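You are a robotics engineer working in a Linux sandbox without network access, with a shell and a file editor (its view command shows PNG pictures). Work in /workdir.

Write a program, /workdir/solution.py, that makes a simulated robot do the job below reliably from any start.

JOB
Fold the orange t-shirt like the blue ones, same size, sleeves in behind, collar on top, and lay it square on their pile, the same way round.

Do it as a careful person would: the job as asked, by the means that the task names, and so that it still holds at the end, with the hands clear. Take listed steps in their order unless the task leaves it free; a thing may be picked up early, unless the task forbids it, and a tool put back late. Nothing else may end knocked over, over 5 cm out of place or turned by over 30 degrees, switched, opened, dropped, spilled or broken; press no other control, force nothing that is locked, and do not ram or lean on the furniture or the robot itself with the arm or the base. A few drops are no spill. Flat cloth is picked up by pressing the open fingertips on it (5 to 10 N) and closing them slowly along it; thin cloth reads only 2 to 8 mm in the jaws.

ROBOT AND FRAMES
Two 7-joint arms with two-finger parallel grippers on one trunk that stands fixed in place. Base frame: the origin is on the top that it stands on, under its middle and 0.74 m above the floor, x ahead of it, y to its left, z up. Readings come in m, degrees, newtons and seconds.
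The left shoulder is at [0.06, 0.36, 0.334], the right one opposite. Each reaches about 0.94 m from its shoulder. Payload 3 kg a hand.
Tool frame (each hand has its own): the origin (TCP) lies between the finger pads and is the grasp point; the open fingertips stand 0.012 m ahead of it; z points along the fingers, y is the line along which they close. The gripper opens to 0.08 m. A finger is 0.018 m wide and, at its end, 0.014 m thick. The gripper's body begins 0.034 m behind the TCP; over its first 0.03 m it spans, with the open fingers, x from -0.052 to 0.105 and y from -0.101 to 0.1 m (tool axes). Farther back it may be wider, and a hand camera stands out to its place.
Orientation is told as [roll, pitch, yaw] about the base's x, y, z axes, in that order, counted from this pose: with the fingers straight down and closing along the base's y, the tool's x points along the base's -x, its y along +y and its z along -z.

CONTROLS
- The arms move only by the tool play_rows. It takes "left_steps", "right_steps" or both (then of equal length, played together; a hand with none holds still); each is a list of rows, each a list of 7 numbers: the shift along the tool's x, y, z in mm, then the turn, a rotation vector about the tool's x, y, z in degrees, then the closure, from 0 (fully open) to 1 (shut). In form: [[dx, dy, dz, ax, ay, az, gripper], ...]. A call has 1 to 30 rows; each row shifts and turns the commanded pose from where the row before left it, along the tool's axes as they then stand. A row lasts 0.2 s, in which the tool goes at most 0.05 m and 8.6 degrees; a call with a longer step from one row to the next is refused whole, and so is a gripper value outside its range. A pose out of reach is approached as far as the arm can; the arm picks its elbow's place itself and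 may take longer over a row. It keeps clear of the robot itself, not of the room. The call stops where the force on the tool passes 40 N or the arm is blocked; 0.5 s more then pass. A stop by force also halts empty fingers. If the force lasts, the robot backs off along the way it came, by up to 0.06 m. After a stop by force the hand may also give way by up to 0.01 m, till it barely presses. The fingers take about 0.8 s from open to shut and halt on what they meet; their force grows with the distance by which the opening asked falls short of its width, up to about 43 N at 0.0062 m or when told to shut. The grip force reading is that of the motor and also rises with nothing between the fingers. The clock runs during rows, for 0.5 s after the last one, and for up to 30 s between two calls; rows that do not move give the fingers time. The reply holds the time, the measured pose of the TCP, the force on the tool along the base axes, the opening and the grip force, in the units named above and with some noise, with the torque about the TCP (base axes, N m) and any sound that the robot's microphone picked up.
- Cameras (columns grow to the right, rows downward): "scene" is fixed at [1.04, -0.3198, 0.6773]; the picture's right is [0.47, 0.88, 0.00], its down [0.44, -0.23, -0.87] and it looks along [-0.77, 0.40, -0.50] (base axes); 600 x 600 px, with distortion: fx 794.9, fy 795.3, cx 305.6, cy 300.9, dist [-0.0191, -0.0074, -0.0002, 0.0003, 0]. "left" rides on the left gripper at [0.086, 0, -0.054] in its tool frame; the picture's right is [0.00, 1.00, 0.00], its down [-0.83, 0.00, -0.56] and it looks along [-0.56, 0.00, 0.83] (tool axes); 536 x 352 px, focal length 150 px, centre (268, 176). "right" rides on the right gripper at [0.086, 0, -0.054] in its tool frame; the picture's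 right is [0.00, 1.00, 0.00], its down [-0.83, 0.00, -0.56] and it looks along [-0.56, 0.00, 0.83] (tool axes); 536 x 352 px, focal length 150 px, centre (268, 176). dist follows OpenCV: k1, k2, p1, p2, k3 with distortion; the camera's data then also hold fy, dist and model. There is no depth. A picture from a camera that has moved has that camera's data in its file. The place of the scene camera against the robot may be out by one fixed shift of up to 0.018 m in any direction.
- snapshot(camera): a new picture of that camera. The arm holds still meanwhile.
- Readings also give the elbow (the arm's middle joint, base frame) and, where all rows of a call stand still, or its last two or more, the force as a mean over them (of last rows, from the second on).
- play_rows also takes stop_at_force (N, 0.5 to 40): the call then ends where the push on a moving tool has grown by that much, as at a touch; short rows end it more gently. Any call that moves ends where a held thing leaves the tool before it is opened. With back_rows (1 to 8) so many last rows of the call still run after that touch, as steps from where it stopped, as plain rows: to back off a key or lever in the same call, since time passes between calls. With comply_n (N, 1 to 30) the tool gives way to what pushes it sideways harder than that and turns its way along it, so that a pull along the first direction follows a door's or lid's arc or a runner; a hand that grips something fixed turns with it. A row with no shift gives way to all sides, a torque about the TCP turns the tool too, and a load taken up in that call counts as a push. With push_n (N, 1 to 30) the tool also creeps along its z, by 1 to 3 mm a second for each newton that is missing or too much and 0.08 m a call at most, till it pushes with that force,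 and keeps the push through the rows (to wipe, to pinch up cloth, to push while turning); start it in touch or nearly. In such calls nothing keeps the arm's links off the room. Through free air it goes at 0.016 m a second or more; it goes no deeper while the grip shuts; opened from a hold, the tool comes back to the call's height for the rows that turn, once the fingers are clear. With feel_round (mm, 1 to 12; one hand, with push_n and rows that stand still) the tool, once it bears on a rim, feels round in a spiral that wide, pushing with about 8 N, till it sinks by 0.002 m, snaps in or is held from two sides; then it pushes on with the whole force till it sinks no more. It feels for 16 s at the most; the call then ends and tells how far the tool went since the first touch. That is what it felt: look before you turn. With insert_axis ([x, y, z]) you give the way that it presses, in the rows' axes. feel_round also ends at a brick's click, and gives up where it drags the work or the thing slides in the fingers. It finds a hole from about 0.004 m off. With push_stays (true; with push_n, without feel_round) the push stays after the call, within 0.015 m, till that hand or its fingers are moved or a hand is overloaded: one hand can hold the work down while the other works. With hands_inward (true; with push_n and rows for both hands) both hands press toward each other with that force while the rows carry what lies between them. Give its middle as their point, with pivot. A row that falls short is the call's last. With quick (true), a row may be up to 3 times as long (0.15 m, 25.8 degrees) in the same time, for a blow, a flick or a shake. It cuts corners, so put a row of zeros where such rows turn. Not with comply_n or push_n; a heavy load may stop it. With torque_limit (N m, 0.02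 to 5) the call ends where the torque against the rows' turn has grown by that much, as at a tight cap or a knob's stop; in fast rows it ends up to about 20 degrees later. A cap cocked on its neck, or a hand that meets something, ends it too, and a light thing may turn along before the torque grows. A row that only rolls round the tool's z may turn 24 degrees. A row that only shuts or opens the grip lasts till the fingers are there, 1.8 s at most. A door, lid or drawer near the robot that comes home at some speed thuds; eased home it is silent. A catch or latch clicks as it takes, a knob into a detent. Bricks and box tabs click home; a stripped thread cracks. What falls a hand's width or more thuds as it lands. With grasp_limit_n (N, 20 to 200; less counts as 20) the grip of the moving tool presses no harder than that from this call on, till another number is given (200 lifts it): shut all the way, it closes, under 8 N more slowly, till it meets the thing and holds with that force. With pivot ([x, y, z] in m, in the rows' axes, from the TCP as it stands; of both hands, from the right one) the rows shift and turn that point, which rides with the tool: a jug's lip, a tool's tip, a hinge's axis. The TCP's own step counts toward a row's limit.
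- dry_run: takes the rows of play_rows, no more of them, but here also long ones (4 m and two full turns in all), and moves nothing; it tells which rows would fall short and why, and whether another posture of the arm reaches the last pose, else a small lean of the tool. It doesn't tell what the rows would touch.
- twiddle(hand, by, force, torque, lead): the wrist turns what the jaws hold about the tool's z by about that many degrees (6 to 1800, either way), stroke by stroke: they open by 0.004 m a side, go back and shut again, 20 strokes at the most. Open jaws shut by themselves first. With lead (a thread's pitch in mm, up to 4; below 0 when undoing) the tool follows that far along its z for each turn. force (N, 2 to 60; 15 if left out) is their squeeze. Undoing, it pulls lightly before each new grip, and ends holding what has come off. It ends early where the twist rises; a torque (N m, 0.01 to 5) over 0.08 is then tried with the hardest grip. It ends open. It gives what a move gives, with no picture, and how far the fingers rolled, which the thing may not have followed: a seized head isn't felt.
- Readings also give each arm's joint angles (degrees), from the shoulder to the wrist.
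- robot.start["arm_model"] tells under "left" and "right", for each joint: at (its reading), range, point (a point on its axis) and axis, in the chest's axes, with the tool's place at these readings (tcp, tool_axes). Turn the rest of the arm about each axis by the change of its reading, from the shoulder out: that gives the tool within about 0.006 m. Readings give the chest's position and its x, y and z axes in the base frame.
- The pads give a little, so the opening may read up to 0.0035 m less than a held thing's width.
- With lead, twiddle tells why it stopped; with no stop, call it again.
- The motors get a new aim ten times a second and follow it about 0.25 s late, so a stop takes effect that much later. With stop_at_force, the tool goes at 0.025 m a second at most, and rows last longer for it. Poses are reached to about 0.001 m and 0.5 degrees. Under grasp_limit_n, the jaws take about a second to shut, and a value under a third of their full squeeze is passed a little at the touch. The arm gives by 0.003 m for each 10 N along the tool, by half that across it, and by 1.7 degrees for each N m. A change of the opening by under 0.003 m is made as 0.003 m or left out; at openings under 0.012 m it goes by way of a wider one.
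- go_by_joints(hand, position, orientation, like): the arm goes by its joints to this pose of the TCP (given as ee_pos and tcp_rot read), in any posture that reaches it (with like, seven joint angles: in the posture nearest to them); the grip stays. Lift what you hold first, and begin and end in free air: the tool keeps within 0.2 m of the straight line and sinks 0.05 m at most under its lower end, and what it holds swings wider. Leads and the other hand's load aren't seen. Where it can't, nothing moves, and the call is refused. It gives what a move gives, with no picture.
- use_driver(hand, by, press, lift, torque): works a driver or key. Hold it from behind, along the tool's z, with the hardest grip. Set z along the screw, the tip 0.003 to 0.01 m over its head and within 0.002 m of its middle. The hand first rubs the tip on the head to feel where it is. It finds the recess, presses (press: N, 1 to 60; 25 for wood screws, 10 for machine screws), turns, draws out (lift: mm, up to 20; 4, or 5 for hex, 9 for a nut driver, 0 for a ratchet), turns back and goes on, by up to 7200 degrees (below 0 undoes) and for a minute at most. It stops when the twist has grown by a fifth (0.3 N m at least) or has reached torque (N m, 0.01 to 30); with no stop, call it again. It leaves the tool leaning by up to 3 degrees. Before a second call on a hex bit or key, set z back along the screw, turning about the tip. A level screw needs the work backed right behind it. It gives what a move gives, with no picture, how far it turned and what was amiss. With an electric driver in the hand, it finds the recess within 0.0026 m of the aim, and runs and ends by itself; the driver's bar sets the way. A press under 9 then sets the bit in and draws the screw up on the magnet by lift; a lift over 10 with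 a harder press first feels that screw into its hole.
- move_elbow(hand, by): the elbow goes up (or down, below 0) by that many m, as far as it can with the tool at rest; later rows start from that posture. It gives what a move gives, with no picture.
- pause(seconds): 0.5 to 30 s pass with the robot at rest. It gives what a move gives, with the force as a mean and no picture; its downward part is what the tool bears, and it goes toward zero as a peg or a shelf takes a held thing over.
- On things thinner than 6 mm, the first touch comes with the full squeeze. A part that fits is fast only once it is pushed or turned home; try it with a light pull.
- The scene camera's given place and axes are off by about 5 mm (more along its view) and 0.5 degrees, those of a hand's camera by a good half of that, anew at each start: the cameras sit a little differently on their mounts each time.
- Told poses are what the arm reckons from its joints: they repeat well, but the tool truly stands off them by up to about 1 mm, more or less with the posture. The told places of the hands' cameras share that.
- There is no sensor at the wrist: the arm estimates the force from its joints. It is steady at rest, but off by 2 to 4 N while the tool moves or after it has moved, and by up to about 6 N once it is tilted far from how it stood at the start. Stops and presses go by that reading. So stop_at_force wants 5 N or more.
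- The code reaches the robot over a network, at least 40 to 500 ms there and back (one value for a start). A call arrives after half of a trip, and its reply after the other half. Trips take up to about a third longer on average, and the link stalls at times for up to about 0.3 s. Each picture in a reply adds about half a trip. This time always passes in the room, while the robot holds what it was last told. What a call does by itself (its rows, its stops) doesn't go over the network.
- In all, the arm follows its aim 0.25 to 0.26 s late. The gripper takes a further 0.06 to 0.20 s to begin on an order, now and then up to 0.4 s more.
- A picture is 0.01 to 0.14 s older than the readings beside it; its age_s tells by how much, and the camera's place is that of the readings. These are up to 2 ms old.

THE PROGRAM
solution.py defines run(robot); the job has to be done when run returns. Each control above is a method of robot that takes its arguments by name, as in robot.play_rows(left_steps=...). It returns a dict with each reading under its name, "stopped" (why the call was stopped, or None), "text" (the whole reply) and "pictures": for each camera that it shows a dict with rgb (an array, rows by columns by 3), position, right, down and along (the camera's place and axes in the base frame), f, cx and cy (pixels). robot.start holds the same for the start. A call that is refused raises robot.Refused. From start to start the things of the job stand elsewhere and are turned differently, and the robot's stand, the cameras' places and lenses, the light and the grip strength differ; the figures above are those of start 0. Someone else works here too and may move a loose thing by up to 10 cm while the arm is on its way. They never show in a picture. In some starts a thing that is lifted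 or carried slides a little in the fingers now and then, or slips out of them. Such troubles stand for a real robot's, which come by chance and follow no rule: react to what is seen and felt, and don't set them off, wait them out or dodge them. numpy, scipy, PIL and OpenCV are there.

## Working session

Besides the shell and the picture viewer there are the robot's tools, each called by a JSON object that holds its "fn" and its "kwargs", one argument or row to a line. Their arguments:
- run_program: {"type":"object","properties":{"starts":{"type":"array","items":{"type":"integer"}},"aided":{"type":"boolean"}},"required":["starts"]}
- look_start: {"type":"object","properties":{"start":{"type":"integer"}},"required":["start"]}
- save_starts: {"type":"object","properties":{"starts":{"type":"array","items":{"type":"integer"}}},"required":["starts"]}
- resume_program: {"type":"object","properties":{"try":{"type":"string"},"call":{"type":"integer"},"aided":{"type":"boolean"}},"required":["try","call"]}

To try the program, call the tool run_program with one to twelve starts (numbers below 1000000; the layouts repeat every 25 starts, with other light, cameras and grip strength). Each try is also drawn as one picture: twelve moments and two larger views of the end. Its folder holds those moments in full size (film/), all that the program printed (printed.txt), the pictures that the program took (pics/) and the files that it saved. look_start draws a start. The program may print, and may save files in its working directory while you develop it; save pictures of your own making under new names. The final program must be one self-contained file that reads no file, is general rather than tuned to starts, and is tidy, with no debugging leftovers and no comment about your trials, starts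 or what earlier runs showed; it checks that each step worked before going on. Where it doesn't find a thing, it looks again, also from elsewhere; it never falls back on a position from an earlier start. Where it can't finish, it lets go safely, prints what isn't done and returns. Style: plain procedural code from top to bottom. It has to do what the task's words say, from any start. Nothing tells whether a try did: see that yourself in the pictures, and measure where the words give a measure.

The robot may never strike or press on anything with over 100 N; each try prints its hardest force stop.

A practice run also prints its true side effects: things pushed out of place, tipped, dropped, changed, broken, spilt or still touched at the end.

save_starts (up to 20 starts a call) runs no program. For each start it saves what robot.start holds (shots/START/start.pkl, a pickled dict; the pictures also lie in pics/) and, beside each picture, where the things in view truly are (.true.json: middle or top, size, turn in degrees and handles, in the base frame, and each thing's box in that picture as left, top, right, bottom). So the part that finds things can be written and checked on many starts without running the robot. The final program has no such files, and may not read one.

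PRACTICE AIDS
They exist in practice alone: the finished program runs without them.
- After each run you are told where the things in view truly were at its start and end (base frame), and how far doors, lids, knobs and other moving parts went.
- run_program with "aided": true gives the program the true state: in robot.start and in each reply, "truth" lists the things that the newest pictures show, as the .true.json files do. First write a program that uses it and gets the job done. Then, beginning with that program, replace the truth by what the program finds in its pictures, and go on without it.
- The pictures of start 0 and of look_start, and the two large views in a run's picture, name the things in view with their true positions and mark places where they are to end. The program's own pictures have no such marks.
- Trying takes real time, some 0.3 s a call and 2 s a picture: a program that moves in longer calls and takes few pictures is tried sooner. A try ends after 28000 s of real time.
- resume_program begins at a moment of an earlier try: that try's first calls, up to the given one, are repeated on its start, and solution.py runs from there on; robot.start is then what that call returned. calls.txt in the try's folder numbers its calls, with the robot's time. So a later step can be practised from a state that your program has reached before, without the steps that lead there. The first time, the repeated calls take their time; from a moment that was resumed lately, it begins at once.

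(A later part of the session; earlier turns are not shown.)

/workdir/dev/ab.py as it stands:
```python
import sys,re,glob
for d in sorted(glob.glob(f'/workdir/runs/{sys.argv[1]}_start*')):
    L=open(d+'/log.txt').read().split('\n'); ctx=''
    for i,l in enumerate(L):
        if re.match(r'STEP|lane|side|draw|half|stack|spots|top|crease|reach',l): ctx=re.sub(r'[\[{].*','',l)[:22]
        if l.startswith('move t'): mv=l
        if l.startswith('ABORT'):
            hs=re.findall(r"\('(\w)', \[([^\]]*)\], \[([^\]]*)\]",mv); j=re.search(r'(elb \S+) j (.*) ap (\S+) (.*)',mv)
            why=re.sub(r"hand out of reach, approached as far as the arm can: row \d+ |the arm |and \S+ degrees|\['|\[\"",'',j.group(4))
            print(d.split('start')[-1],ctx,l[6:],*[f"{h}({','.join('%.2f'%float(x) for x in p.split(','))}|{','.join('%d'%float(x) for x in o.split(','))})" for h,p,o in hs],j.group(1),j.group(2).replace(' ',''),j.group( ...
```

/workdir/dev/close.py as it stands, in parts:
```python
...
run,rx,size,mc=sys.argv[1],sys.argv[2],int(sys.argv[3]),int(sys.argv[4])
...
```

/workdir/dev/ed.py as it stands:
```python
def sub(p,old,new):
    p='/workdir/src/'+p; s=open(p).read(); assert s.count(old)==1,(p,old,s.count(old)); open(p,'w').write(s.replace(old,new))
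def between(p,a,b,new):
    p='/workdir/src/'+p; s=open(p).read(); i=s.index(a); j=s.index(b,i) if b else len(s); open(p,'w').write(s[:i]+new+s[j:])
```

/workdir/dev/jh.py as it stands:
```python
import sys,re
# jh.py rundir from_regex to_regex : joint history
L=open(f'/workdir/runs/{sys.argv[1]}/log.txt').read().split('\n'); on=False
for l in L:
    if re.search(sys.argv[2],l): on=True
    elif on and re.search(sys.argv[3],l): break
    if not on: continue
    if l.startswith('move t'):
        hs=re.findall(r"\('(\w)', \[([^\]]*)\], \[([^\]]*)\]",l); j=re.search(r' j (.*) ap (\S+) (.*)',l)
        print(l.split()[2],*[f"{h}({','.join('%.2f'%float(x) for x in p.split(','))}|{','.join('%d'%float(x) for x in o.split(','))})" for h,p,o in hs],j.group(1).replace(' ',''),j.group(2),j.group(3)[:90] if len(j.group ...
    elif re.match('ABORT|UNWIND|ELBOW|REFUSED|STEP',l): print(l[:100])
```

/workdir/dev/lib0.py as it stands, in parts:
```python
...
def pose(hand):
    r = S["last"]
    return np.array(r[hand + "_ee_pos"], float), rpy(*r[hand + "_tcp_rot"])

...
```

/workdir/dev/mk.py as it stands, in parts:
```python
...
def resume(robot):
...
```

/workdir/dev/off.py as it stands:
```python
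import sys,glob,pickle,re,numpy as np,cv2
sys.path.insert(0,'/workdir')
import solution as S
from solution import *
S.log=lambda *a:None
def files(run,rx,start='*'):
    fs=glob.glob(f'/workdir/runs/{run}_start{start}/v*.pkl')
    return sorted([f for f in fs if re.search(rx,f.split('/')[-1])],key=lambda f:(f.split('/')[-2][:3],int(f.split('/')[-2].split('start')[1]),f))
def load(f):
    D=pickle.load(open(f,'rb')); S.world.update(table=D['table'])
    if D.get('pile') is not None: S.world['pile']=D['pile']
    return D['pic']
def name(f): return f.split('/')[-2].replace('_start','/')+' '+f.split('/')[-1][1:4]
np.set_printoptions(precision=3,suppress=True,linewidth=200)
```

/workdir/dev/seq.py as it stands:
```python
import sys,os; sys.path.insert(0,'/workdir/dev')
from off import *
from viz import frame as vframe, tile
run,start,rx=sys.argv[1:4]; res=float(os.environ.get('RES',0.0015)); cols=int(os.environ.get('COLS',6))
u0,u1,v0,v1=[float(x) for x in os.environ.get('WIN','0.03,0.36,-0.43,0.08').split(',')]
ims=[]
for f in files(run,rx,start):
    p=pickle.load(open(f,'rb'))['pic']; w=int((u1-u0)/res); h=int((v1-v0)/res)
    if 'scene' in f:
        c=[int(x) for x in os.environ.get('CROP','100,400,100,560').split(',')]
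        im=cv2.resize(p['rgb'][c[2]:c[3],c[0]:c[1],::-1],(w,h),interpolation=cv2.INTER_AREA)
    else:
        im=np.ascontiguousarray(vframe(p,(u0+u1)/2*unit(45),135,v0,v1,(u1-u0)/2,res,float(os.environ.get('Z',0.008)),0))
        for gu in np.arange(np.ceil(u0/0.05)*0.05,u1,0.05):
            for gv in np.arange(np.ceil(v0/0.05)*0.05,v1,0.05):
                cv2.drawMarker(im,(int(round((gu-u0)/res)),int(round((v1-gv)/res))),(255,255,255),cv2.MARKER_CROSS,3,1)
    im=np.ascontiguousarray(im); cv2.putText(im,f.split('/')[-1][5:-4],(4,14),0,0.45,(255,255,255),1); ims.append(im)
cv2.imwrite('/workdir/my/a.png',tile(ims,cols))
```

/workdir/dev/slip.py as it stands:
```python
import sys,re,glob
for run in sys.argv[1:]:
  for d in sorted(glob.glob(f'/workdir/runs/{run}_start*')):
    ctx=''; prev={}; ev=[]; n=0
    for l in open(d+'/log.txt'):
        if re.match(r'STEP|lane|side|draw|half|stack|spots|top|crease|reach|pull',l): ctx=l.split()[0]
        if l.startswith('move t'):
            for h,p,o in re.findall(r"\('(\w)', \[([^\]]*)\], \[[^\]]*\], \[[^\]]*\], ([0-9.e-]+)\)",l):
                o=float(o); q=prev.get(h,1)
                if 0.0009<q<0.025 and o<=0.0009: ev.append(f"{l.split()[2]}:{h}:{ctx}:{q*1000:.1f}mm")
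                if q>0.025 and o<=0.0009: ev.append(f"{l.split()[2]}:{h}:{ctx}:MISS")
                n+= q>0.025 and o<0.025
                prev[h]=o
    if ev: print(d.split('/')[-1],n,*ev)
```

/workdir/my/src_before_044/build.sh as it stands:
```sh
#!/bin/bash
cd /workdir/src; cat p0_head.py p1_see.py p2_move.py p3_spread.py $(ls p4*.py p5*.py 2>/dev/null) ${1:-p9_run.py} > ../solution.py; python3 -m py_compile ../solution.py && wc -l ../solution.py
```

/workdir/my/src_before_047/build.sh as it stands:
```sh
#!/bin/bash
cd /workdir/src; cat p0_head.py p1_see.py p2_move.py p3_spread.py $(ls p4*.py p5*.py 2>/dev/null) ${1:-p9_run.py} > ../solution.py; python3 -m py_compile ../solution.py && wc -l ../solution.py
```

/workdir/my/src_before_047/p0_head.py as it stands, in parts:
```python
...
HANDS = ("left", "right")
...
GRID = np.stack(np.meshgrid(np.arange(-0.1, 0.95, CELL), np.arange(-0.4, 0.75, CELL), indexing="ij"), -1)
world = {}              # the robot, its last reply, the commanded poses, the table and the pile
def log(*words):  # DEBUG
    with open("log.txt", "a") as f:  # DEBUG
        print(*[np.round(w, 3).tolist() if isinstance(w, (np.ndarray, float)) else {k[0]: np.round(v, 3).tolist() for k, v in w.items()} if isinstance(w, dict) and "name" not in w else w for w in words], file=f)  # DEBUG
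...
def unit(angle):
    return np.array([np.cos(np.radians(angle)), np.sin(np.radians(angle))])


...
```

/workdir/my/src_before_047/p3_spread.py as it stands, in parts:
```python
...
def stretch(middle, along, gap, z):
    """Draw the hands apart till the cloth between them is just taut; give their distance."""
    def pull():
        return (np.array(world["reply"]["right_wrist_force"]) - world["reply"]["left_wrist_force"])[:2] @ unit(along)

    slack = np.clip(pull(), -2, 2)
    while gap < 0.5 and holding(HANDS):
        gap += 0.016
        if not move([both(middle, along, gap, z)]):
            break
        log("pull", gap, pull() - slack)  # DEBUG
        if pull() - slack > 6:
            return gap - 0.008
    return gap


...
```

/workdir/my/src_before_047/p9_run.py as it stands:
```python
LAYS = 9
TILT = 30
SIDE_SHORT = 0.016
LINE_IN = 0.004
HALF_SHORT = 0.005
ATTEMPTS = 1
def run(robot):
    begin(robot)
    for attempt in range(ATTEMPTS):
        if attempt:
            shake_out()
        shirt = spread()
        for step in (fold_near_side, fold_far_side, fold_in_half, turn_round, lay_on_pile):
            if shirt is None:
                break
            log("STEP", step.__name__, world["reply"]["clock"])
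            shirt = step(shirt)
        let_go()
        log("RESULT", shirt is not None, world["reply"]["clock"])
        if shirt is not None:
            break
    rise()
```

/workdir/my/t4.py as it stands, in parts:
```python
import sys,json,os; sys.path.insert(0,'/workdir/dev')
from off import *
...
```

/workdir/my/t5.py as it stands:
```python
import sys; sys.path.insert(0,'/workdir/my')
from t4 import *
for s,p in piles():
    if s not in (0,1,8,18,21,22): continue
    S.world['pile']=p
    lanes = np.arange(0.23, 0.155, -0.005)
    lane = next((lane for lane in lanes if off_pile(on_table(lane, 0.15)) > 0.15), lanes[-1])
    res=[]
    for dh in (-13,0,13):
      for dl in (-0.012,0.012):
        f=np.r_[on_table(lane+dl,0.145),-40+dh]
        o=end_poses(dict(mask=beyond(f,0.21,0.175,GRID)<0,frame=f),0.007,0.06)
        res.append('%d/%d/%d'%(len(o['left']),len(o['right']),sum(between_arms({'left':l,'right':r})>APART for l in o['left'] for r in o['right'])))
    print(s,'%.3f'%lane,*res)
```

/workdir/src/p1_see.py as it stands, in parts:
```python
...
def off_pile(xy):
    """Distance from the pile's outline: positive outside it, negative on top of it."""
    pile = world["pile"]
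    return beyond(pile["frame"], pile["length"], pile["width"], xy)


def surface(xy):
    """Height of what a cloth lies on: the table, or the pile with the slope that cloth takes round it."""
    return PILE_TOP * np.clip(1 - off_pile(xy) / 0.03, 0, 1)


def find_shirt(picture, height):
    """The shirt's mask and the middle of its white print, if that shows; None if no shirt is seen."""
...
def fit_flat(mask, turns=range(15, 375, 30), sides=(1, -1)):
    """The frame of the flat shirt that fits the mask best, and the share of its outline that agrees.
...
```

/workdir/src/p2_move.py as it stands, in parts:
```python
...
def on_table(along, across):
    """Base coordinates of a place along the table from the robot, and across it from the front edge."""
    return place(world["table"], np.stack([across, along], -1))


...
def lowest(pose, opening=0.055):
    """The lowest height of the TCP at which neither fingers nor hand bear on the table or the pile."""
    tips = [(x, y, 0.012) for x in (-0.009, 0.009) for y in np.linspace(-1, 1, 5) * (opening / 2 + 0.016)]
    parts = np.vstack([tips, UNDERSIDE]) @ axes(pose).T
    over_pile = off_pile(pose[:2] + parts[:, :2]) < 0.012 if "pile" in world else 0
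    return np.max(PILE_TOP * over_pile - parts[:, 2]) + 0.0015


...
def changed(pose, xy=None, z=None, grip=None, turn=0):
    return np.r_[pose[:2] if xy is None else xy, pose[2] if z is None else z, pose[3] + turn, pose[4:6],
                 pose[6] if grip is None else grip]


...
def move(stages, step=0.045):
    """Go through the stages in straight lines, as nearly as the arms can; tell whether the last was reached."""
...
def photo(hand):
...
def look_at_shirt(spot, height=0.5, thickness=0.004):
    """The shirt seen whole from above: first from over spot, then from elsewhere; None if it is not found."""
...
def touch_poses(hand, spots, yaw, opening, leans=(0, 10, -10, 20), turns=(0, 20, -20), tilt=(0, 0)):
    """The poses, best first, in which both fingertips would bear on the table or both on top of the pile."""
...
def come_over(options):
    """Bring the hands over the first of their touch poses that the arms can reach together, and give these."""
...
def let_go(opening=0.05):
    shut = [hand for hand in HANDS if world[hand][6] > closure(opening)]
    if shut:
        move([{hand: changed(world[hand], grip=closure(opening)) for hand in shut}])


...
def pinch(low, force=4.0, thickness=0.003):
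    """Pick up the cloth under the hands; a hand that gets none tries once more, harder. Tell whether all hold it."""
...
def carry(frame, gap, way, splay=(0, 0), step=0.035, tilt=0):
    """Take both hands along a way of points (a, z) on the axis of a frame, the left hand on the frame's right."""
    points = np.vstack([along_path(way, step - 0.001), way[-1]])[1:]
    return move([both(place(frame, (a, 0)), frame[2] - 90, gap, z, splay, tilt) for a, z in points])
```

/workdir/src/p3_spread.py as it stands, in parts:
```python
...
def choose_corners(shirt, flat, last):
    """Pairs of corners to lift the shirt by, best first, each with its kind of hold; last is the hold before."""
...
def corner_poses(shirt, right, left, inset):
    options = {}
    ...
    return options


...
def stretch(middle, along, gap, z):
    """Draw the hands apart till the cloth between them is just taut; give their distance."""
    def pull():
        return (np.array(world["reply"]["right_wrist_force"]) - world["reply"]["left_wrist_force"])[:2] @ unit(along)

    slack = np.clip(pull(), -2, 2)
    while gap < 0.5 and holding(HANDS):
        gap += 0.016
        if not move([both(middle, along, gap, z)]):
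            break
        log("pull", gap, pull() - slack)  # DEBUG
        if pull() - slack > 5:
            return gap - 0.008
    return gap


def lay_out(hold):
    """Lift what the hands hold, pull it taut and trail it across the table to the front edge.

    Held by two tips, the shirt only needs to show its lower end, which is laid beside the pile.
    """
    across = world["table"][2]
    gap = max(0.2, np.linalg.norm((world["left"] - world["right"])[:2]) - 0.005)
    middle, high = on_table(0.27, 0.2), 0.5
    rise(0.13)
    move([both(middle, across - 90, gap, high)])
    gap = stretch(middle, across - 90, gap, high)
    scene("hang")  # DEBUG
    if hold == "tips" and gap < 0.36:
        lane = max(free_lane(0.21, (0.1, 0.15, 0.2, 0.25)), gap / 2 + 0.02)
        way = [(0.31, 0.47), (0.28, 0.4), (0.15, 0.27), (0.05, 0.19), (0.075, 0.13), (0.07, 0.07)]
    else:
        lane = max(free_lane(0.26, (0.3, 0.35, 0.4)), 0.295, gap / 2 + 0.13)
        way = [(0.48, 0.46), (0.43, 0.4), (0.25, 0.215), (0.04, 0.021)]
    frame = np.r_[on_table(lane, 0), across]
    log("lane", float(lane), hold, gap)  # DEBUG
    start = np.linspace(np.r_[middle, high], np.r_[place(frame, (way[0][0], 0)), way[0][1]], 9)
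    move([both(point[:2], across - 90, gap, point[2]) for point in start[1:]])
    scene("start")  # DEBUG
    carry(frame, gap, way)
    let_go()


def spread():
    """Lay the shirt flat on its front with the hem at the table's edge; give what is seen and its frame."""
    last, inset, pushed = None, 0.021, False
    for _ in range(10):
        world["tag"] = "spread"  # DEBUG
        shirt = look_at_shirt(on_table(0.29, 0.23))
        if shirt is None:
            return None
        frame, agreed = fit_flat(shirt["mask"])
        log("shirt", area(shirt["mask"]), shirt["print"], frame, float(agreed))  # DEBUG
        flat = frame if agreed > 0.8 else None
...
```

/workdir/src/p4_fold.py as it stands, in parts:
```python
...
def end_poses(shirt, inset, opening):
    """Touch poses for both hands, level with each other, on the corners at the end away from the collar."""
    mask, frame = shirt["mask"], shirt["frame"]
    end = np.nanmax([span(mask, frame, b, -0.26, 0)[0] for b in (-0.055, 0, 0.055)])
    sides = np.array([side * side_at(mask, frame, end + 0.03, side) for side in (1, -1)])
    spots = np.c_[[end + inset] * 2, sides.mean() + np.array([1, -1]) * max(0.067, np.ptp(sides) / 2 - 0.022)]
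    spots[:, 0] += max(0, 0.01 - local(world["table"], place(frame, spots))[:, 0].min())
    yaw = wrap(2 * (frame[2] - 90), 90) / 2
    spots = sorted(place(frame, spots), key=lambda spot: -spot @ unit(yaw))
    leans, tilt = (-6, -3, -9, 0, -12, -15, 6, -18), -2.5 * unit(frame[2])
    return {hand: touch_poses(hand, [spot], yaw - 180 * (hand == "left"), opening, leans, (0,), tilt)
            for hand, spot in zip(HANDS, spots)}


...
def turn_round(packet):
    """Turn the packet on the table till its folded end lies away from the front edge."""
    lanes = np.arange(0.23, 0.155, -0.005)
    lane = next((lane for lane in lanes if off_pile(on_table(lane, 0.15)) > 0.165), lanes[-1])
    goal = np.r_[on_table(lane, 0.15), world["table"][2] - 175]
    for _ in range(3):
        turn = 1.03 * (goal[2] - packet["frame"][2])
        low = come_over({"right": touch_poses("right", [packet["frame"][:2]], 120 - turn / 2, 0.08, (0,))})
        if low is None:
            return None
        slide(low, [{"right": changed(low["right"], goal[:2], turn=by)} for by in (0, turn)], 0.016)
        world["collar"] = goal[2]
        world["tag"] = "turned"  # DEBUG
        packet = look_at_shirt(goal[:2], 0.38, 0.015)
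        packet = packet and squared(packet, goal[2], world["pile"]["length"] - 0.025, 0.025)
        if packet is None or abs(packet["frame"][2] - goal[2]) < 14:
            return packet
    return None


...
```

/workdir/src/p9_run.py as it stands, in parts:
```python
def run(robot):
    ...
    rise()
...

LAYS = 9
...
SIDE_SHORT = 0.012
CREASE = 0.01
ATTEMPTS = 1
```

```bash
cd /workdir; python3 - <<'E'
import sys; sys.path.insert(0,'/workdir/dev')
from ed import *
sub('p4_fold.py','''    return {hand: touch_poses(hand, [spot], yaw - 180 * (hand == "left"), opening, leans, (0,), tilt)
            for hand, spot in zip(HANDS, spots)}''','''    return {hand: touch_poses(hand, [spot, spot - 0.008 * unit(way)], way, opening, leans, (0,), tilt)
            for hand, spot, way in zip(HANDS, spots, (yaw - 180, yaw))}''')
sub('p4_fold.py','off_pile(on_table(lane, 0.15)) > 0.165','off_pile(on_table(lane, 0.15)) > 0.155')
sub('p4_fold.py','world["table"][2] - 175]','world["table"][2] - 180]')
sub('p4_fold.py','- goal[2]) < 14:','- goal[2]) < 11:')
E
src/build.sh; sed -i 's/(-13,0,13)/(-16,-5,6)/; s/> 0.15)/> 0.155)/' my/t5.py; python3 my/t5.py
```

```text
1184 ../solution.py
0 0.230 6/16/16 3/16/4 6/16/32 6/16/32 6/15/26 6/16/32
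1 0.215 6/16/21 6/16/13 6/16/32 6/16/32 6/11/8 6/16/32
8 0.175 6/16/32 6/16/24 6/9/2 6/15/26 6/2/0 6/7/0
18 0.210 6/16/21 6/16/15 6/16/32 6/16/32 7/9/4 6/16/32
21 0.225 6/16/18 3/16/4 6/16/32 6/16/32 6/13/16 6/16/32
22 0.195 6/16/27 1/16/5 6/13/16 6/16/32 6/7/0 6/12/12
```

```bash
cd /workdir; python3 - <<'E'
import sys; sys.path.insert(0,'/workdir/dev')
from ed import *
sub('p4_fold.py','world["table"][2] - 180]','world["table"][2] - 182]')
sub('p4_fold.py','- goal[2]) < 11:','- goal[2]) < 10:')
sub('p3_spread.py','''    carry(frame, gap, way)
    let_go()
''','''    carry(frame, gap, way[:3])
    carry(frame, gap, way[2:], tilt=LAY_TILT)
    let_go()
    if SWEEP:
        move([{hand: changed(world[hand], z=lowest(world[hand]) + SWEEP) for hand in HANDS}])
        move([{hand: changed(world[hand], world[hand][:2] - 0.07 * unit(across)) for hand in HANDS}], step=0.02)
''')
sub('p9_run.py','CREASE = 0.01','CREASE = 0.01\nLAY_TILT = 0\nSWEEP = 0')
E
cat > dev/x9.sh <<'E'
#!/bin/bash
# x9.sh RUNDIR index "OVERRIDES"
cd /workdir; cat > src/x9.py <<'F'
def run(robot):
    resume(robot)
    world["tag"] = "s0"
    shirt = find_shirt(photo("right"), surface(GRID) + 0.004)
    right, left, hold = choose_corners(shirt, None, "tips")[0]
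    if pinch(come_over(corner_poses(shirt, right, left, 0.021))):
        lay_out(hold)
    world["tag"] = "s1"
    fit_flat(look_at_shirt(on_table(0.29, 0.23))["mask"])
F
sed -n '/^LAYS/,/^ATTEMPTS/p' src/p9_run.py >> src/x9.py; echo -e "$3" >> src/x9.py
python3 dev/mk.py $1 spread x9.py $2
E
chmod +x dev/x9.sh; dev/x9.sh 050_start40 1 "LAY_TILT=30"
```

```text
1197 ../solution.py
/workdir/runs/050_start40/v010_right_spread.pkl call 42
```

{"fn": "resume_program", "kwargs": {
  "try": "050_start40",
  "call": 42
}}

```text
start 40: the program ran to its end; ended at 133 s after 38 calls; force stops 0; side effects: none; picture: runs/051_start40/film.png
truly, at the start (base frame, m): orange t-shirt middle [0.331, 0.115, 0.026], its own corners (two of the hem, then the upper outer ends) [[0.323, 0.132, 0.001], [0.309, 0.066, 0.001], [0.301, 0.025, 0.005], [0.332, 0.214, 0.001]], the middle of its top edge [0.255, 0.03, 0.001], 24% lying open; folded blue t-shirt middle [0.529, 0.412, 0.031], turned 72.0 degrees; folded blue t-shirt middle [0.524, 0.425, 0.01], turned 69.0 degrees
truly, at the end (base frame, m): orange t-shirt middle [0.3, 0.08, 0.006], its own corners (two of the hem, then the upper outer ends) [[0.546, 0.057, 0.032], [0.351, -0.141, 0.021], [0.078, 0.029, 0.001], [0.362, 0.293, 0.001]], the middle of its top edge [0.145, 0.214, 0.002], 83% lying open; folded blue t-shirt middle [0.529, 0.412, 0.031], turned 72.0 degrees; folded blue t-shirt middle [0.524, 0.425, 0.01], turned 69.0 degrees
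```

```bash
cd /workdir; dev/x9.sh 050_start40 1 "SWEEP=0.003" | tail -1
```

```text
/workdir/runs/050_start40/v010_right_spread.pkl call 42
```

{"fn": "resume_program", "kwargs": {
  "try": "050_start40",
  "call": 42
}}

```text
start 40: the program ran to its end; ended at 136 s after 39 calls; force stops 0; side effects: none; picture: runs/052_start40/film.png
truly, at the start (base frame, m): orange t-shirt middle [0.331, 0.115, 0.026], its own corners (two of the hem, then the upper outer ends) [[0.323, 0.132, 0.001], [0.309, 0.066, 0.001], [0.301, 0.025, 0.005], [0.332, 0.214, 0.001]], the middle of its top edge [0.255, 0.03, 0.001], 24% lying open; folded blue t-shirt middle [0.529, 0.412, 0.031], turned 72.0 degrees; folded blue t-shirt middle [0.524, 0.425, 0.01], turned 69.0 degrees
truly, at the end (base frame, m): orange t-shirt middle [0.354, 0.073, 0.005], its own corners (two of the hem, then the upper outer ends) [[0.601, 0.0, -0.028], [0.39, -0.166, 0.005], [0.159, 0.094, 0.013], [0.446, 0.287, 0.001]], the middle of its top edge [0.223, 0.225, 0.002], 84% lying open; folded blue t-shirt middle [0.529, 0.412, 0.031], turned 72.0 degrees; folded blue t-shirt middle [0.524, 0.425, 0.01], turned 69.0 degrees
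```

```bash
cd /workdir; dev/x9.sh 050_start40 1 "" | tail -1
```

```text
/workdir/runs/050_start40/v010_right_spread.pkl call 42
```

{"fn": "resume_program", "kwargs": {
  "try": "050_start40",
  "call": 42
}}

```text
start 40: the program ran to its end; ended at 136 s after 41 calls; force stops 0; side effects: none; picture: runs/053_start40/film.png
truly, at the start (base frame, m): orange t-shirt middle [0.331, 0.115, 0.026], its own corners (two of the hem, then the upper outer ends) [[0.323, 0.132, 0.001], [0.309, 0.066, 0.001], [0.301, 0.025, 0.005], [0.332, 0.214, 0.001]], the middle of its top edge [0.255, 0.03, 0.001], 24% lying open; folded blue t-shirt middle [0.529, 0.412, 0.031], turned 72.0 degrees; folded blue t-shirt middle [0.524, 0.425, 0.01], turned 69.0 degrees
truly, at the end (base frame, m): orange t-shirt middle [0.312, 0.091, 0.006], its own corners (two of the hem, then the upper outer ends) [[0.549, 0.067, 0.019], [0.353, -0.124, 0.017], [0.069, 0.018, 0.005], [0.363, 0.296, 0.005]], the middle of its top edge [0.17, 0.231, 0.002], 85% lying open; folded blue t-shirt middle [0.529, 0.412, 0.031], turned 72.0 degrees; folded blue t-shirt middle [0.524, 0.425, 0.01], turned 69.0 degrees
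```

```bash
cd /workdir; cat > dev/elb.sh <<'E'
#!/bin/bash
for d in /workdir/runs/$1_start*; do echo -n "${d##*start}:$(grep -oE 'elb [0-9.]+' $d/log.txt | sort | tail -1 | cut -c5-)/$(grep -c ^ELBOW $d/log.txt) "; done; echo
E
chmod +x dev/elb.sh; dev/elb.sh '05[123]'; python3 dev/ab.py '05[123]'; WIN=0.03,0.56,-0.43,0.13 RES=0.0014 COLS=4 python3 dev/seq.py '05[123]' 40 's1'
```

```text
40:0.50/3 40:0.51/3 40:0.52/5 
```

View /workdir/my/a.png

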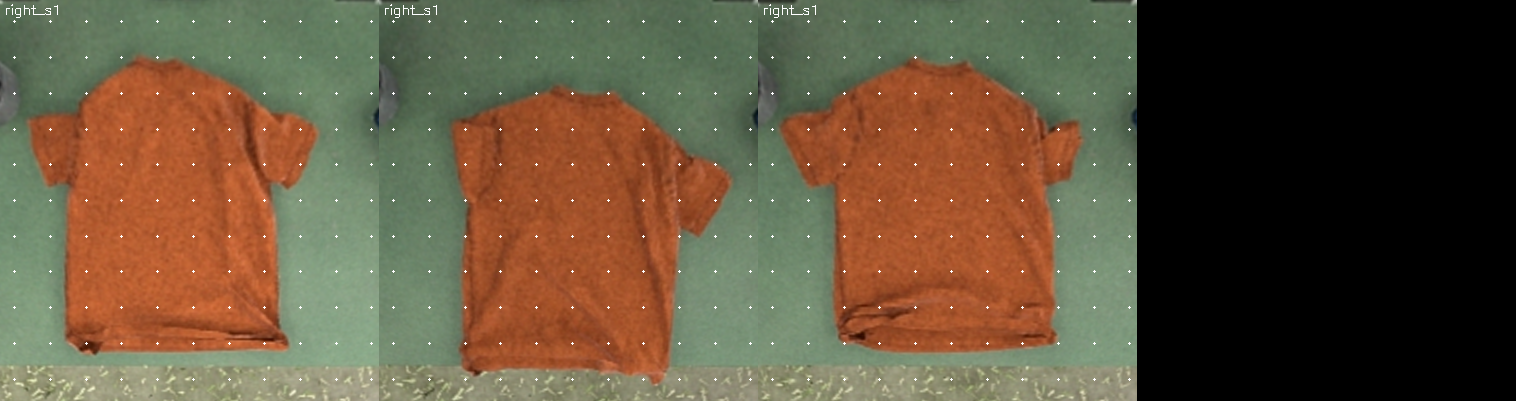

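```bash
cd /workdir; for r in 051 052 053; do grep -E '^(pull|lane)' runs/${r}_start40/log.txt | awk '{printf "%s %.3f %s; ",$1,$2,substr($3,1,5)} END{print $4}'; python3 dev/jh.py ${r}_start40 '^lane' 'flat fit' | grep -v ELBOW | tail -9 | head -6 | cut -c1-75; done; for s in 25 29 33 36 40 42 47; do grep -E '^(pull|lane)' runs/050_start$s/log.txt | awk '/pull/{printf "%.1f ",$3} /lane/{printf "%s %.3f | ",$3,$4} END{print ""}'; done
```

```text
pull 0.240 0.071; pull 0.256 0.778; pull 0.272 4.808; pull 0.288 12.23; lane 0.295 hem; 0.28
115.1 l(0.27,0.34,0.41|-135,40,-3) r(0.07,0.15,0.41|45,0,0) [4,-35,0,-131][
116.6 l(0.32,0.29,0.33|-135,25,-6) r(0.12,0.10,0.33|45,0,0) [8,-33,6,-124][
118.0 l(0.37,0.24,0.26|-135,4,-1) r(0.17,0.05,0.26|45,0,0) [10,-31,11,-120]
119.3 l(0.40,0.21,0.21|-135,0,0) r(0.21,0.01,0.22|45,0,0) [10,-20,14,-117][
122.6 l(0.55,0.06,0.04|-135,21,-21) r(0.36,-0.13,0.04|45,21,-21) [18,48,17,
124.2 l(0.55,0.06,0.04|-135,21,-21) r(0.35,-0.14,0.04|45,21,-21) [18,47,17,
pull 0.240 2.333; pull 0.256 6.223; lane 0.295 hem; 0.248
118.6 l(0.36,0.23,0.26|-135,6,-2) r(0.19,0.06,0.26|45,0,0) [3,-33,20,-122][
119.8 l(0.39,0.20,0.21|-135,0,0) r(0.22,0.02,0.21|45,0,0) [4,-22,24,-119][3
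122.5 l(0.54,0.05,0.02|-135,0,0) r(0.37,-0.12,0.02|45,0,0) [13,37,18,-86][2
124.1 l(0.54,0.05,0.02|-135,0,0) r(0.37,-0.12,0.02|45,0,0) [13,37,18,-86][2
125.2 l(0.54,0.05,0.02|-135,0,0) r(0.37,-0.12,0.02|45,0,0) [13,38,17,-86][2
126.8 l(0.59,0.00,0.02|-135,0,0) r(0.42,-0.17,0.02|45,0,0) [16,46,18,-86][1
pull 0.240 -0.56; pull 0.256 1.131; pull 0.272 5.798; lane 0.295 hem; 0.264
118.2 l(0.30,0.30,0.36|-135,33,-8) r(0.11,0.12,0.36|45,0,0) [10,-32,3,-123]
119.7 l(0.35,0.25,0.29|-135,13,-5) r(0.16,0.07,0.29|45,0,0) [13,-32,7,-118]
121.1 l(0.38,0.22,0.24|-135,0,0) r(0.20,0.03,0.24|45,0,0) [15,-27,9,-116][3
122.1 l(0.40,0.21,0.22|-135,0,0) r(0.21,0.02,0.21|45,0,0) [15,-20,10,-114][
124.8 l(0.55,0.06,0.02|-135,0,0) r(0.36,-0.13,0.02|45,0,0) [22,36,9,-94][25
126.5 l(0.55,0.06,0.02|-135,0,0) r(0.36,-0.13,0.02|45,0,0) [22,36,9,-94][25
1.1 2.0 2.4 3.3 5.4 tips 0.279 | -1.4 1.2 6.7 hem 0.273 | 
1.0 2.1 3.0 3.1 4.6 8.1 tips 0.306 | 5.1 hem 0.208 | 
-1.2 -0.2 2.0 1.7 6.3 tips 0.280 | 0.1 4.4 8.8 hem 0.255 | 
0.8 1.6 2.3 3.5 2.5 9.6 tips 0.305 | 2.0 5.6 hem 0.254 | 
-1.3 1.9 2.5 2.5 7.4 tips 0.286 | 0.5 2.2 3.9 10.7 hem 0.279 | 
-0.5 0.1 1.1 2.9 6.3 tips 0.283 | 1.6 2.3 10.2 hem 0.274 | 
3.5 4.9 5.5 tips 0.256 | 1.9 7.4 hem 0.232 | 
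```

```bash
cd /workdir; python3 - <<'E'
import sys; sys.path.insert(0,'/workdir/dev')
from ed import *
sub('p3_spread.py','''    carry(frame, gap, way[:3])
    carry(frame, gap, way[2:], tilt=LAY_TILT)
    let_go()
    if SWEEP:
        move([{hand: changed(world[hand], z=lowest(world[hand]) + SWEEP) for hand in HANDS}])
        move([{hand: changed(world[hand], world[hand][:2] - 0.07 * unit(across)) for hand in HANDS}], step=0.02)
''','''    carry(frame, gap, way)
    let_go()
    if hold == "hem":
        low = {hand: changed(world[hand], z=lowest(world[hand]) + 0.003) for hand in HANDS}
        move([low, {hand: changed(pose, pose[:2] - SWEEP * unit(across)) for hand, pose in low.items()}], step=0.015)
''')
sub('p3_spread.py','[(0.48, 0.46), (0.43, 0.4), (0.25, 0.215), (0.04, 0.021)]','[(0.48, 0.455), (0.445, 0.4), (0.26, 0.215), (0.05, 0.021)]')
sub('p3_spread.py','if pull() - slack > 5:','if pull() - slack > 6:')
sub('p9_run.py','LAY_TILT = 0\nSWEEP = 0','SWEEP = 0.05')
E
dev/x9.sh 050_start40 1 "" | tail -1
```

```text
/workdir/runs/050_start40/v010_right_spread.pkl call 42
```

{"fn": "resume_program", "kwargs": {
  "try": "050_start40",
  "call": 42
}}

```text
start 40: the program ran to its end; ended at 133 s after 38 calls; force stops 0; side effects: none; picture: runs/054_start40/film.png
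truly, at the start (base frame, m): orange t-shirt middle [0.331, 0.115, 0.026], its own corners (two of the hem, then the upper outer ends) [[0.323, 0.132, 0.001], [0.309, 0.066, 0.001], [0.301, 0.025, 0.005], [0.332, 0.214, 0.001]], the middle of its top edge [0.255, 0.03, 0.001], 24% lying open; folded blue t-shirt middle [0.529, 0.412, 0.031], turned 72.0 degrees; folded blue t-shirt middle [0.524, 0.425, 0.01], turned 69.0 degrees
truly, at the end (base frame, m): orange t-shirt middle [0.327, 0.073, 0.004], its own corners (two of the hem, then the upper outer ends) [[0.573, 0.036, 0.022], [0.375, -0.155, 0.017], [0.084, -0.022, 0.007], [0.399, 0.316, 0.006]], the middle of its top edge [0.181, 0.21, 0.002], 91% lying open; folded blue t-shirt middle [0.529, 0.412, 0.031], turned 72.0 degrees; folded blue t-shirt middle [0.524, 0.425, 0.01], turned 69.0 degrees
```

```bash
cd /workdir; dev/x9.sh 050_start29 1 "" | tail -1
```

```text
/workdir/runs/050_start29/v009_right_spread.pkl call 41
```

{"fn": "resume_program", "kwargs": {
  "try": "050_start29",
  "call": 41
}}

```text
start 29: the program ran to its end; ended at 116 s after 37 calls; force stops 0; side effects: none; picture: runs/055_start29/film.png
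truly, at the start (base frame, m): orange t-shirt middle [0.372, 0.044, 0.026], its own corners (two of the hem, then the upper outer ends) [[0.368, 0.062, 0.001], [0.339, 0.002, 0.001], [0.322, -0.036, 0.005], [0.396, 0.14, 0.001]], the middle of its top edge [0.277, -0.021, 0.001], 24% lying open; folded blue t-shirt middle [0.542, 0.295, 0.031], turned 17.0 degrees; folded blue t-shirt middle [0.544, 0.303, 0.01], turned 14.0 degrees
truly, at the end (base frame, m): orange t-shirt middle [0.344, 0.086, 0.005], its own corners (two of the hem, then the upper outer ends) [[0.577, 0.002, 0.021], [0.36, -0.173, 0.012], [0.099, 0.039, 0.001], [0.43, 0.287, 0.005]], the middle of its top edge [0.227, 0.248, 0.002], 89% lying open; folded blue t-shirt middle [0.542, 0.295, 0.031], turned 17.0 degrees; folded blue t-shirt middle [0.544, 0.303, 0.01], turned 14.0 degrees
```

```bash
cd /workdir; dev/elb.sh '05[45]'; python3 dev/ab.py '05[45]'; grep -hE '^(lane|flat)' runs/05[45]_*/log.txt; WIN=0.03,0.56,-0.43,0.13 RES=0.0014 COLS=4 python3 dev/seq.py '05[45]' '*' 's[01]'
```

```text
40:0.50/2 29:0.47/1 
lane 0.295 hem 0.28
flat fit [0.478, -0.069, 136.389, 0.957, 0.952] 1.0 0.706
lane 0.295 hem 0.284
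flat fit [0.489, -0.082, 129.217, 0.982, 0.976] 0.985 1.52
```

View /workdir/my/a.png

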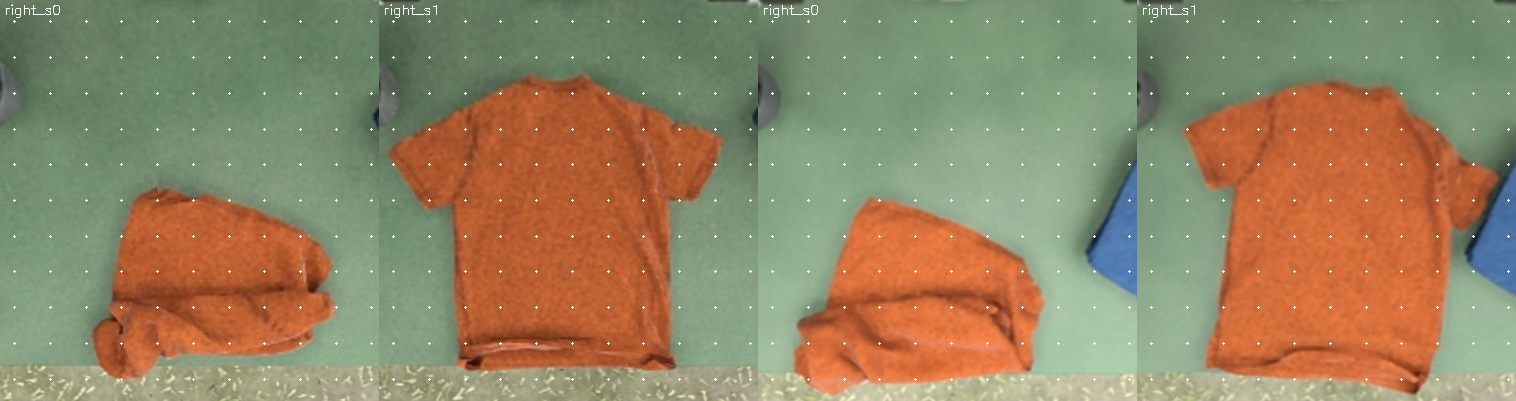

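```bash
cd /workdir; python3 - <<'E'
import sys; sys.path.insert(0,'/workdir/dev')
from ed import *
between('p3_spread.py','''    if hold == "hem":
        low = {hand''','''

def spread''','')
sub('p3_spread.py','(0.26, 0.215), (0.05, 0.021)]','(0.255, 0.215), (0.036, 0.021)]')
sub('p9_run.py','SWEEP = 0.05\n','')
E
src/build.sh
```

```text
1184 ../solution.py
```

{"fn": "run_program", "kwargs": {
  "starts": [33,46,26,32,36,40,25,29,47,43]
}}

```text
start 33: the program ran to its end; ended at 385 s after 242 calls; force stops 0; side effects: none; picture: runs/056_start33/film.png
truly, at the start (base frame, m): orange t-shirt middle [0.27, -0.017, 0.026], its own corners (two of the hem, then the upper outer ends) [[0.262, 0.0, 0.001], [0.247, -0.066, 0.001], [0.239, -0.107, 0.005], [0.272, 0.082, 0.001]], the middle of its top edge [0.192, -0.102, 0.001], 24% lying open; folded blue t-shirt middle [0.356, 0.254, 0.031], turned 35.0 degrees; folded blue t-shirt middle [0.36, 0.27, 0.01], turned 32.0 degrees
truly, at the end (base frame, m): orange t-shirt middle [0.367, 0.24, 0.056], its own corners (two of the hem, then the upper outer ends) [[0.292, 0.303, 0.055], [0.409, 0.352, 0.052], [0.342, 0.295, 0.058], [0.383, 0.262, 0.046]], the middle of its top edge [0.286, 0.33, 0.043], 29% lying open; folded blue t-shirt middle [0.356, 0.254, 0.031], turned 35.0 degrees; folded blue t-shirt middle [0.36, 0.27, 0.01], turned 32.0 degrees
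Not done: it does not lie neatly on the pile.

start 46: the program ran to its end; ended at 346 s after 229 calls; force stops 0; side effects: none; picture: runs/056_start46/film.png
truly, at the start (base frame, m): orange t-shirt middle [0.247, 0.047, 0.026], its own corners (two of the hem, then the upper outer ends) [[0.233, 0.059, 0.001], [0.244, -0.007, 0.001], [0.252, -0.048, 0.005], [0.211, 0.139, 0.001]], the middle of its top edge [0.207, -0.061, 0.001], 24% lying open; folded blue t-shirt middle [0.45, 0.21, 0.031], turned 61.0 degrees; folded blue t-shirt middle [0.44, 0.218, 0.01], turned 59.0 degrees
truly, at the end (base frame, m): orange t-shirt middle [0.466, 0.203, 0.058], its own corners (two of the hem, then the upper outer ends) [[0.396, 0.222, 0.053], [0.41, 0.259, 0.046], [0.458, 0.245, 0.068], [0.425, 0.205, 0.062]], the middle of its top edge [0.36, 0.275, 0.043], 26% lying open; folded blue t-shirt middle [0.45, 0.21, 0.031], turned 61.0 degrees; folded blue t-shirt middle [0.44, 0.218, 0.01], turned 59.0 degrees
The shirt lies folded on the pile.

start 26: the program ran to its end; ended at 546 s after 334 calls; force stops 0; side effects: none; picture: runs/056_start26/film.png
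truly, at the start (base frame, m): orange t-shirt middle [0.253, 0.049, 0.026], its own corners (two of the hem, then the upper outer ends) [[0.247, 0.068, 0.001], [0.223, 0.006, 0.001], [0.207, -0.034, 0.005], [0.271, 0.147, 0.001]], the middle of its top edge [0.162, -0.021, 0.001], 24% lying open; folded blue t-shirt middle [0.495, 0.166, 0.031], turned 50.0 degrees; folded blue t-shirt middle [0.489, 0.179, 0.01], turned 47.0 degrees
truly, at the end (base frame, m): orange t-shirt middle [0.375, 0.084, 0.017], its own corners (two of the hem, then the upper outer ends) [[0.457, 0.32, 0.037], [0.621, 0.103, 0.009], [0.358, -0.149, 0.004], [0.221, 0.201, 0.001]], the middle of its top edge [0.212, -0.004, 0.002], 82% lying open; folded blue t-shirt middle [0.495, 0.166, 0.031], turned 49.0 degrees; folded blue t-shirt middle [0.489, 0.179, 0.01], turned 47.0 degrees
Not done: the orange shirt could not be spread out.

start 32: the program ran to its end; ended at 373 s after 225 calls; force stops 0; side effects: none; picture: runs/056_start32/film.png
truly, at the start (base frame, m): orange t-shirt middle [0.428, 0.144, 0.026], its own corners (two of the hem, then the upper outer ends) [[0.416, 0.159, 0.001], [0.417, 0.092, 0.001], [0.417, 0.05, 0.005], [0.408, 0.241, 0.001]], the middle of its top edge [0.371, 0.045, 0.001], 24% lying open; folded blue t-shirt middle [0.665, 0.395, 0.031], turned 38.0 degrees; folded blue t-shirt middle [0.669, 0.412, 0.01], turned 35.0 degrees
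truly, at the end (base frame, m): orange t-shirt middle [0.679, 0.383, 0.06], its own corners (two of the hem, then the upper outer ends) [[0.615, 0.413, 0.046], [0.682, 0.47, 0.052], [0.646, 0.433, 0.051], [0.675, 0.4, 0.049]], the middle of its top edge [0.61, 0.499, 0.043], 28% lying open; folded blue t-shirt middle [0.665, 0.395, 0.031], turned 38.0 degrees; folded blue t-shirt middle [0.669, 0.412, 0.01], turned 35.0 degrees
The shirt lies folded on the pile.

start 36: the program ran to its end; ended at 391 s after 246 calls; force stops 0; side effects: none; picture: runs/056_start36/film.png
truly, at the start (base frame, m): orange t-shirt middle [0.268, -0.036, 0.026], its own corners (two of the hem, then the upper outer ends) [[0.26, -0.019, 0.001], [0.244, -0.084, 0.001], [0.235, -0.125, 0.005], [0.271, 0.063, 0.001]], the middle of its top edge [0.188, -0.119, 0.001], 24% lying open; folded blue t-shirt middle [0.481, 0.207, 0.031], turned 46.0 degrees; folded blue t-shirt middle [0.479, 0.22, 0.01], turned 43.0 degrees
truly, at the end (base frame, m): orange t-shirt middle [0.494, 0.188, 0.057], its own corners (two of the hem, then the upper outer ends) [[0.411, 0.208, 0.048], [0.495, 0.307, 0.048], [0.453, 0.194, 0.061], [0.457, 0.2, 0.049]], the middle of its top edge [0.413, 0.283, 0.043], 28% lying open; folded blue t-shirt middle [0.481, 0.206, 0.031], turned 46.0 degrees; folded blue t-shirt middle [0.479, 0.22, 0.01], turned 43.0 degrees
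Not done: it does not lie neatly on the pile.

start 40: the program ran to its end; ended at 212 s after 128 calls; force stops 0; side effects: none; picture: runs/056_start40/film.png
truly, at the start (base frame, m): orange t-shirt middle [0.331, 0.115, 0.026], its own corners (two of the hem, then the upper outer ends) [[0.323, 0.132, 0.001], [0.309, 0.066, 0.001], [0.301, 0.025, 0.005], [0.332, 0.214, 0.001]], the middle of its top edge [0.255, 0.03, 0.001], 24% lying open; folded blue t-shirt middle [0.529, 0.412, 0.031], turned 72.0 degrees; folded blue t-shirt middle [0.524, 0.425, 0.01], turned 69.0 degrees
truly, at the end (base frame, m): orange t-shirt middle [0.27, 0.034, 0.008], its own corners (two of the hem, then the upper outer ends) [[0.465, -0.014, 0.011], [0.372, -0.133, 0.013], [0.207, 0.104, 0.037], [0.335, 0.244, 0.013]], the middle of its top edge [0.096, 0.142, 0.003], 63% lying open; folded blue t-shirt middle [0.529, 0.412, 0.031], turned 72.0 degrees; folded blue t-shirt middle [0.524, 0.425, 0.01], turned 69.0 degrees
Not done: its first side is not folded in.

start 25: the program ran to its end; ended at 427 s after 239 calls; force stops 0; side effects: none; picture: runs/056_start25/film.png
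truly, at the start (base frame, m): orange t-shirt middle [0.247, -0.043, 0.026], its own corners (two of the hem, then the upper outer ends) [[0.24, -0.026, 0.001], [0.221, -0.09, 0.001], [0.211, -0.131, 0.005], [0.254, 0.055, 0.001]], the middle of its top edge [0.164, -0.123, 0.001], 24% lying open; folded blue t-shirt middle [0.373, 0.261, 0.031], turned 66.0 degrees; folded blue t-shirt middle [0.365, 0.271, 0.01], turned 63.0 degrees
truly, at the end (base frame, m): orange t-shirt middle [0.387, 0.254, 0.055], its own corners (two of the hem, then the upper outer ends) [[0.278, 0.244, 0.053], [0.365, 0.372, 0.051], [0.376, 0.28, 0.048], [0.396, 0.227, 0.057]], the middle of its top edge [0.278, 0.308, 0.043], 31% lying open; folded blue t-shirt middle [0.373, 0.261, 0.031], turned 66.0 degrees; folded blue t-shirt middle [0.365, 0.271, 0.01], turned 63.0 degrees
Not done: it does not lie neatly on the pile.

start 29: the program ran to its end; ended at 353 s after 232 calls; force stops 0; side effects: none; picture: runs/056_start29/film.png
truly, at the start (base frame, m): orange t-shirt middle [0.372, 0.044, 0.026], its own corners (two of the hem, then the upper outer ends) [[0.368, 0.062, 0.001], [0.339, 0.002, 0.001], [0.322, -0.036, 0.005], [0.396, 0.14, 0.001]], the middle of its top edge [0.277, -0.021, 0.001], 24% lying open; folded blue t-shirt middle [0.542, 0.295, 0.031], turned 17.0 degrees; folded blue t-shirt middle [0.544, 0.303, 0.01], turned 14.0 degrees
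truly, at the end (base frame, m): orange t-shirt middle [0.544, 0.269, 0.058], its own corners (two of the hem, then the upper outer ends) [[0.499, 0.337, 0.05], [0.596, 0.36, 0.059], [0.503, 0.281, 0.069], [0.556, 0.293, 0.053]], the middle of its top edge [0.505, 0.387, 0.043], 30% lying open; folded blue t-shirt middle [0.542, 0.295, 0.031], turned 17.0 degrees; folded blue t-shirt middle [0.544, 0.303, 0.01], turned 14.0 degrees
The shirt lies folded on the pile.

start 47: the program ran to its end; ended at 355 s after 228 calls; force stops 0; side effects: none; picture: runs/056_start47/film.png
truly, at the start (base frame, m): orange t-shirt middle [0.275, -0.012, 0.026], its own corners (two of the hem, then the upper outer ends) [[0.264, 0.004, 0.001], [0.257, -0.062, 0.001], [0.254, -0.104, 0.005], [0.265, 0.087, 0.001]], the middle of its top edge [0.207, -0.105, 0.001], 24% lying open; folded blue t-shirt middle [0.449, 0.184, 0.031], turned 65.0 degrees; folded blue t-shirt middle [0.44, 0.194, 0.01], turned 62.0 degrees
truly, at the end (base frame, m): orange t-shirt middle [0.466, 0.181, 0.057], its own corners (two of the hem, then the upper outer ends) [[0.389, 0.185, 0.055], [0.412, 0.291, 0.051], [0.402, 0.18, 0.066], [0.457, 0.23, 0.053]], the middle of its top edge [0.362, 0.242, 0.043], 28% lying open; folded blue t-shirt middle [0.449, 0.184, 0.031], turned 65.0 degrees; folded blue t-shirt middle [0.44, 0.194, 0.01], turned 62.0 degrees
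Not done: it does not lie neatly on the pile.

start 43: the program ran to its end; ended at 473 s after 245 calls; force stops 0; side effects: none; picture: runs/056_start43/film.png
truly, at the start (base frame, m): orange t-shirt middle [0.204, 0.0, 0.026], its own corners (two of the hem, then the upper outer ends) [[0.197, 0.017, 0.001], [0.178, -0.047, 0.001], [0.167, -0.087, 0.005], [0.212, 0.098, 0.001]], the middle of its top edge [0.121, -0.079, 0.001], 24% lying open; folded blue t-shirt middle [0.472, 0.183, 0.031], turned 42.0 degrees; folded blue t-shirt middle [0.473, 0.199, 0.01], turned 39.0 degrees
truly, at the end (base frame, m): orange t-shirt middle [0.484, 0.173, 0.06], its own corners (two of the hem, then the upper outer ends) [[0.41, 0.188, 0.045], [0.482, 0.241, 0.052], [0.44, 0.229, 0.061], [0.409, 0.165, 0.055]], the middle of its top edge [0.403, 0.28, 0.041], 29% lying open; folded blue t-shirt middle [0.472, 0.183, 0.031], turned 42.0 degrees; folded blue t-shirt middle [0.473, 0.199, 0.01], turned 39.0 degrees
The shirt lies folded on the pile.
```

```bash
cd /workdir; dev/elb.sh 056; python3 dev/ab.py 056; python3 dev/slip.py 056; cat > dev/sum.py <<'E'
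import sys,re,glob,ast,numpy as np
def nums(s): return [float(x) for x in re.findall(r'-?\d+\.?\d*(?:e-?\d+)?|nan',s.replace('float64',''))]
mm=lambda v:' '.join('nan' if x!=x else '%d'%round(x*1000) for x in v)
for d in sorted(glob.glob(f'/workdir/runs/{sys.argv[1]}_start*'),key=lambda d:int(d.split('start')[-1])):
    if sys.argv[2:] and d.split('start')[-1] not in sys.argv[2:]: continue
    out=[d.split('start')[-1]+':']
    for l in open(d+'/log.txt'):
        n=nums(l)
        if l.startswith('lane'): out.append(l.split()[2][0]+'%d'%(100*n[-1]))
        elif l.startswith('near edge'): out.append('near[%s]'%mm([n[0],n[3]]))
        elif l.startswith('edges'): out.append('w[%s]'%mm((np.array(n[:5])+n[5:])[[0,2,3]]))
        elif l.startswith('crease'): out.append('c[%s]'%mm(n[:2]+n[4:]))
        elif l.startswith('final crease'): out.append('f[%s]'%mm(n))
        elif l.startswith('MISSED'): out.append('MISS')
        elif l.startswith('END'): out.append('END proud[%s] turn %d size[%s] out %s print[%s]'%(mm(n[:4]),n[6],mm(n[7:9]),mm(n[9:10]),mm(n[10:12]))+(' '+' '.join('%.2f'%x for x in n[12:]) if n[12:] else ''))
        elif l.startswith('RESULT'): out.append('=> '+l[7:].strip()[:45]+' |')
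    print(*out)
E
python3 dev/sum.py 056; H=0.16 FLOW=1 python3 dev/close.py 056 '_end' 300 5
```

```text
25:0.49/4 26:0.53/20 29:0.46/2 32:0.49/3 33:0.51/3 36:0.51/4 40:0.52/5 43:0.48/2 46:0.49/2 47:0.51/2 
25 spots   l(0.26,0.07,0.04|-107,3,10) r(0.19,-0.13,0.04|73,6,19) elb 0.07/0.05 [29,16,33,-101][32,8,26,3] 0.173 stopped in row 4 (left hand): was blocked (arm near the other arm); the commanded pose is now the measured one
25 spots   l(0.26,0.07,0.04|-108,3,10) r(0.19,-0.13,0.04|73,6,19) elb 0.06/0.04 [28,18,34,-102][32,9,25,4] 0.172 stopped in row 3 (left hand): was blocked (arm near the other arm); the commanded pose is now the measured one
40 draw   l(0.18,0.04,0.10|-45,7,-7) r(0.32,-0.10,0.12|135,7,-7) elb 0.19/0.22 [25,1,44,18][-59,25,90,-70] 0.187 left (row 3: would meet the other arm; short by 0.024 m )']
25: t27 h24 near[102 93] w[172 199 192] c[-240 -261 9 45] c[-233 -186 51 0] f[-177 -192] END proud[3 24 3 17] turn 1 size[220 217] out 8 print[-41 2] => it does not lie neatly on the pile 426.7 |
26: t25 h44 h29 t43 h30 h33 => the orange shirt could not be spread out 544. |
29: t28 h26 near[87 87] w[160 184 186] c[-284 -250 58 0] c[-230 -229 2 0] f[-204 -219] END proud[-2 14 16 13] turn -1 size[226 207] out 13 print[-29 3] => None 352.6 |
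32: t29 h28 near[78 79] w[167 180 178] c[-243 -238 45 37] c[-210 -210 0 0] f[-183 -186] END proud[10 11 12 6] turn -4 size[238 186] out 8 print[-26 12] => None 372.6 |
33: t28 h28 near[106 109] w[180 183 180] c[-230 -246 18 45] c[-220 -231 0 15] f[-207 -203] END proud[2 24 7 4] turn -2 size[221 192] out 14 print[-32 -17] => it does not lie neatly on the pile 384.4 |
36: t30 h28 near[100 97] w[168 175 174] c[-248 -229 45 13] c[-166 -202 0 47] f[-181 -184] END proud[-3 11 8 19] turn 0 size[220 193] out 14 print[-30 -4] => it does not lie neatly on the pile 390.9 |
40: t28 h26 near[62 68] => its first side is not folded in 210.9 |
43: t29 h29 near[74 97] w[152 175 174] c[-260 -248 45 25] c[-232 -217 15 0] f[-185 -194] END proud[13 10 14 4] turn -4 size[241 180] out 11 print[-16 1] => None 471.6 |
46: t26 h28 near[92 82] w[161 180 169] c[-249 -236 45 23] c[-216 -225 3 18] f[-200 -206] END proud[8 0 5 6] turn 0 size[227 178] out 8 print[-31 0] => None 346.2 |
47: t26 h26 near[79 92] w[160 176 179] c[-254 -234 45 11] c[-175 -219 0 49] f[-188 -185] END proud[-1 21 5 4] turn -1 size[220 198] out 8 print[-36 -3] => it does not lie neatly on the pile 354.6 |
```

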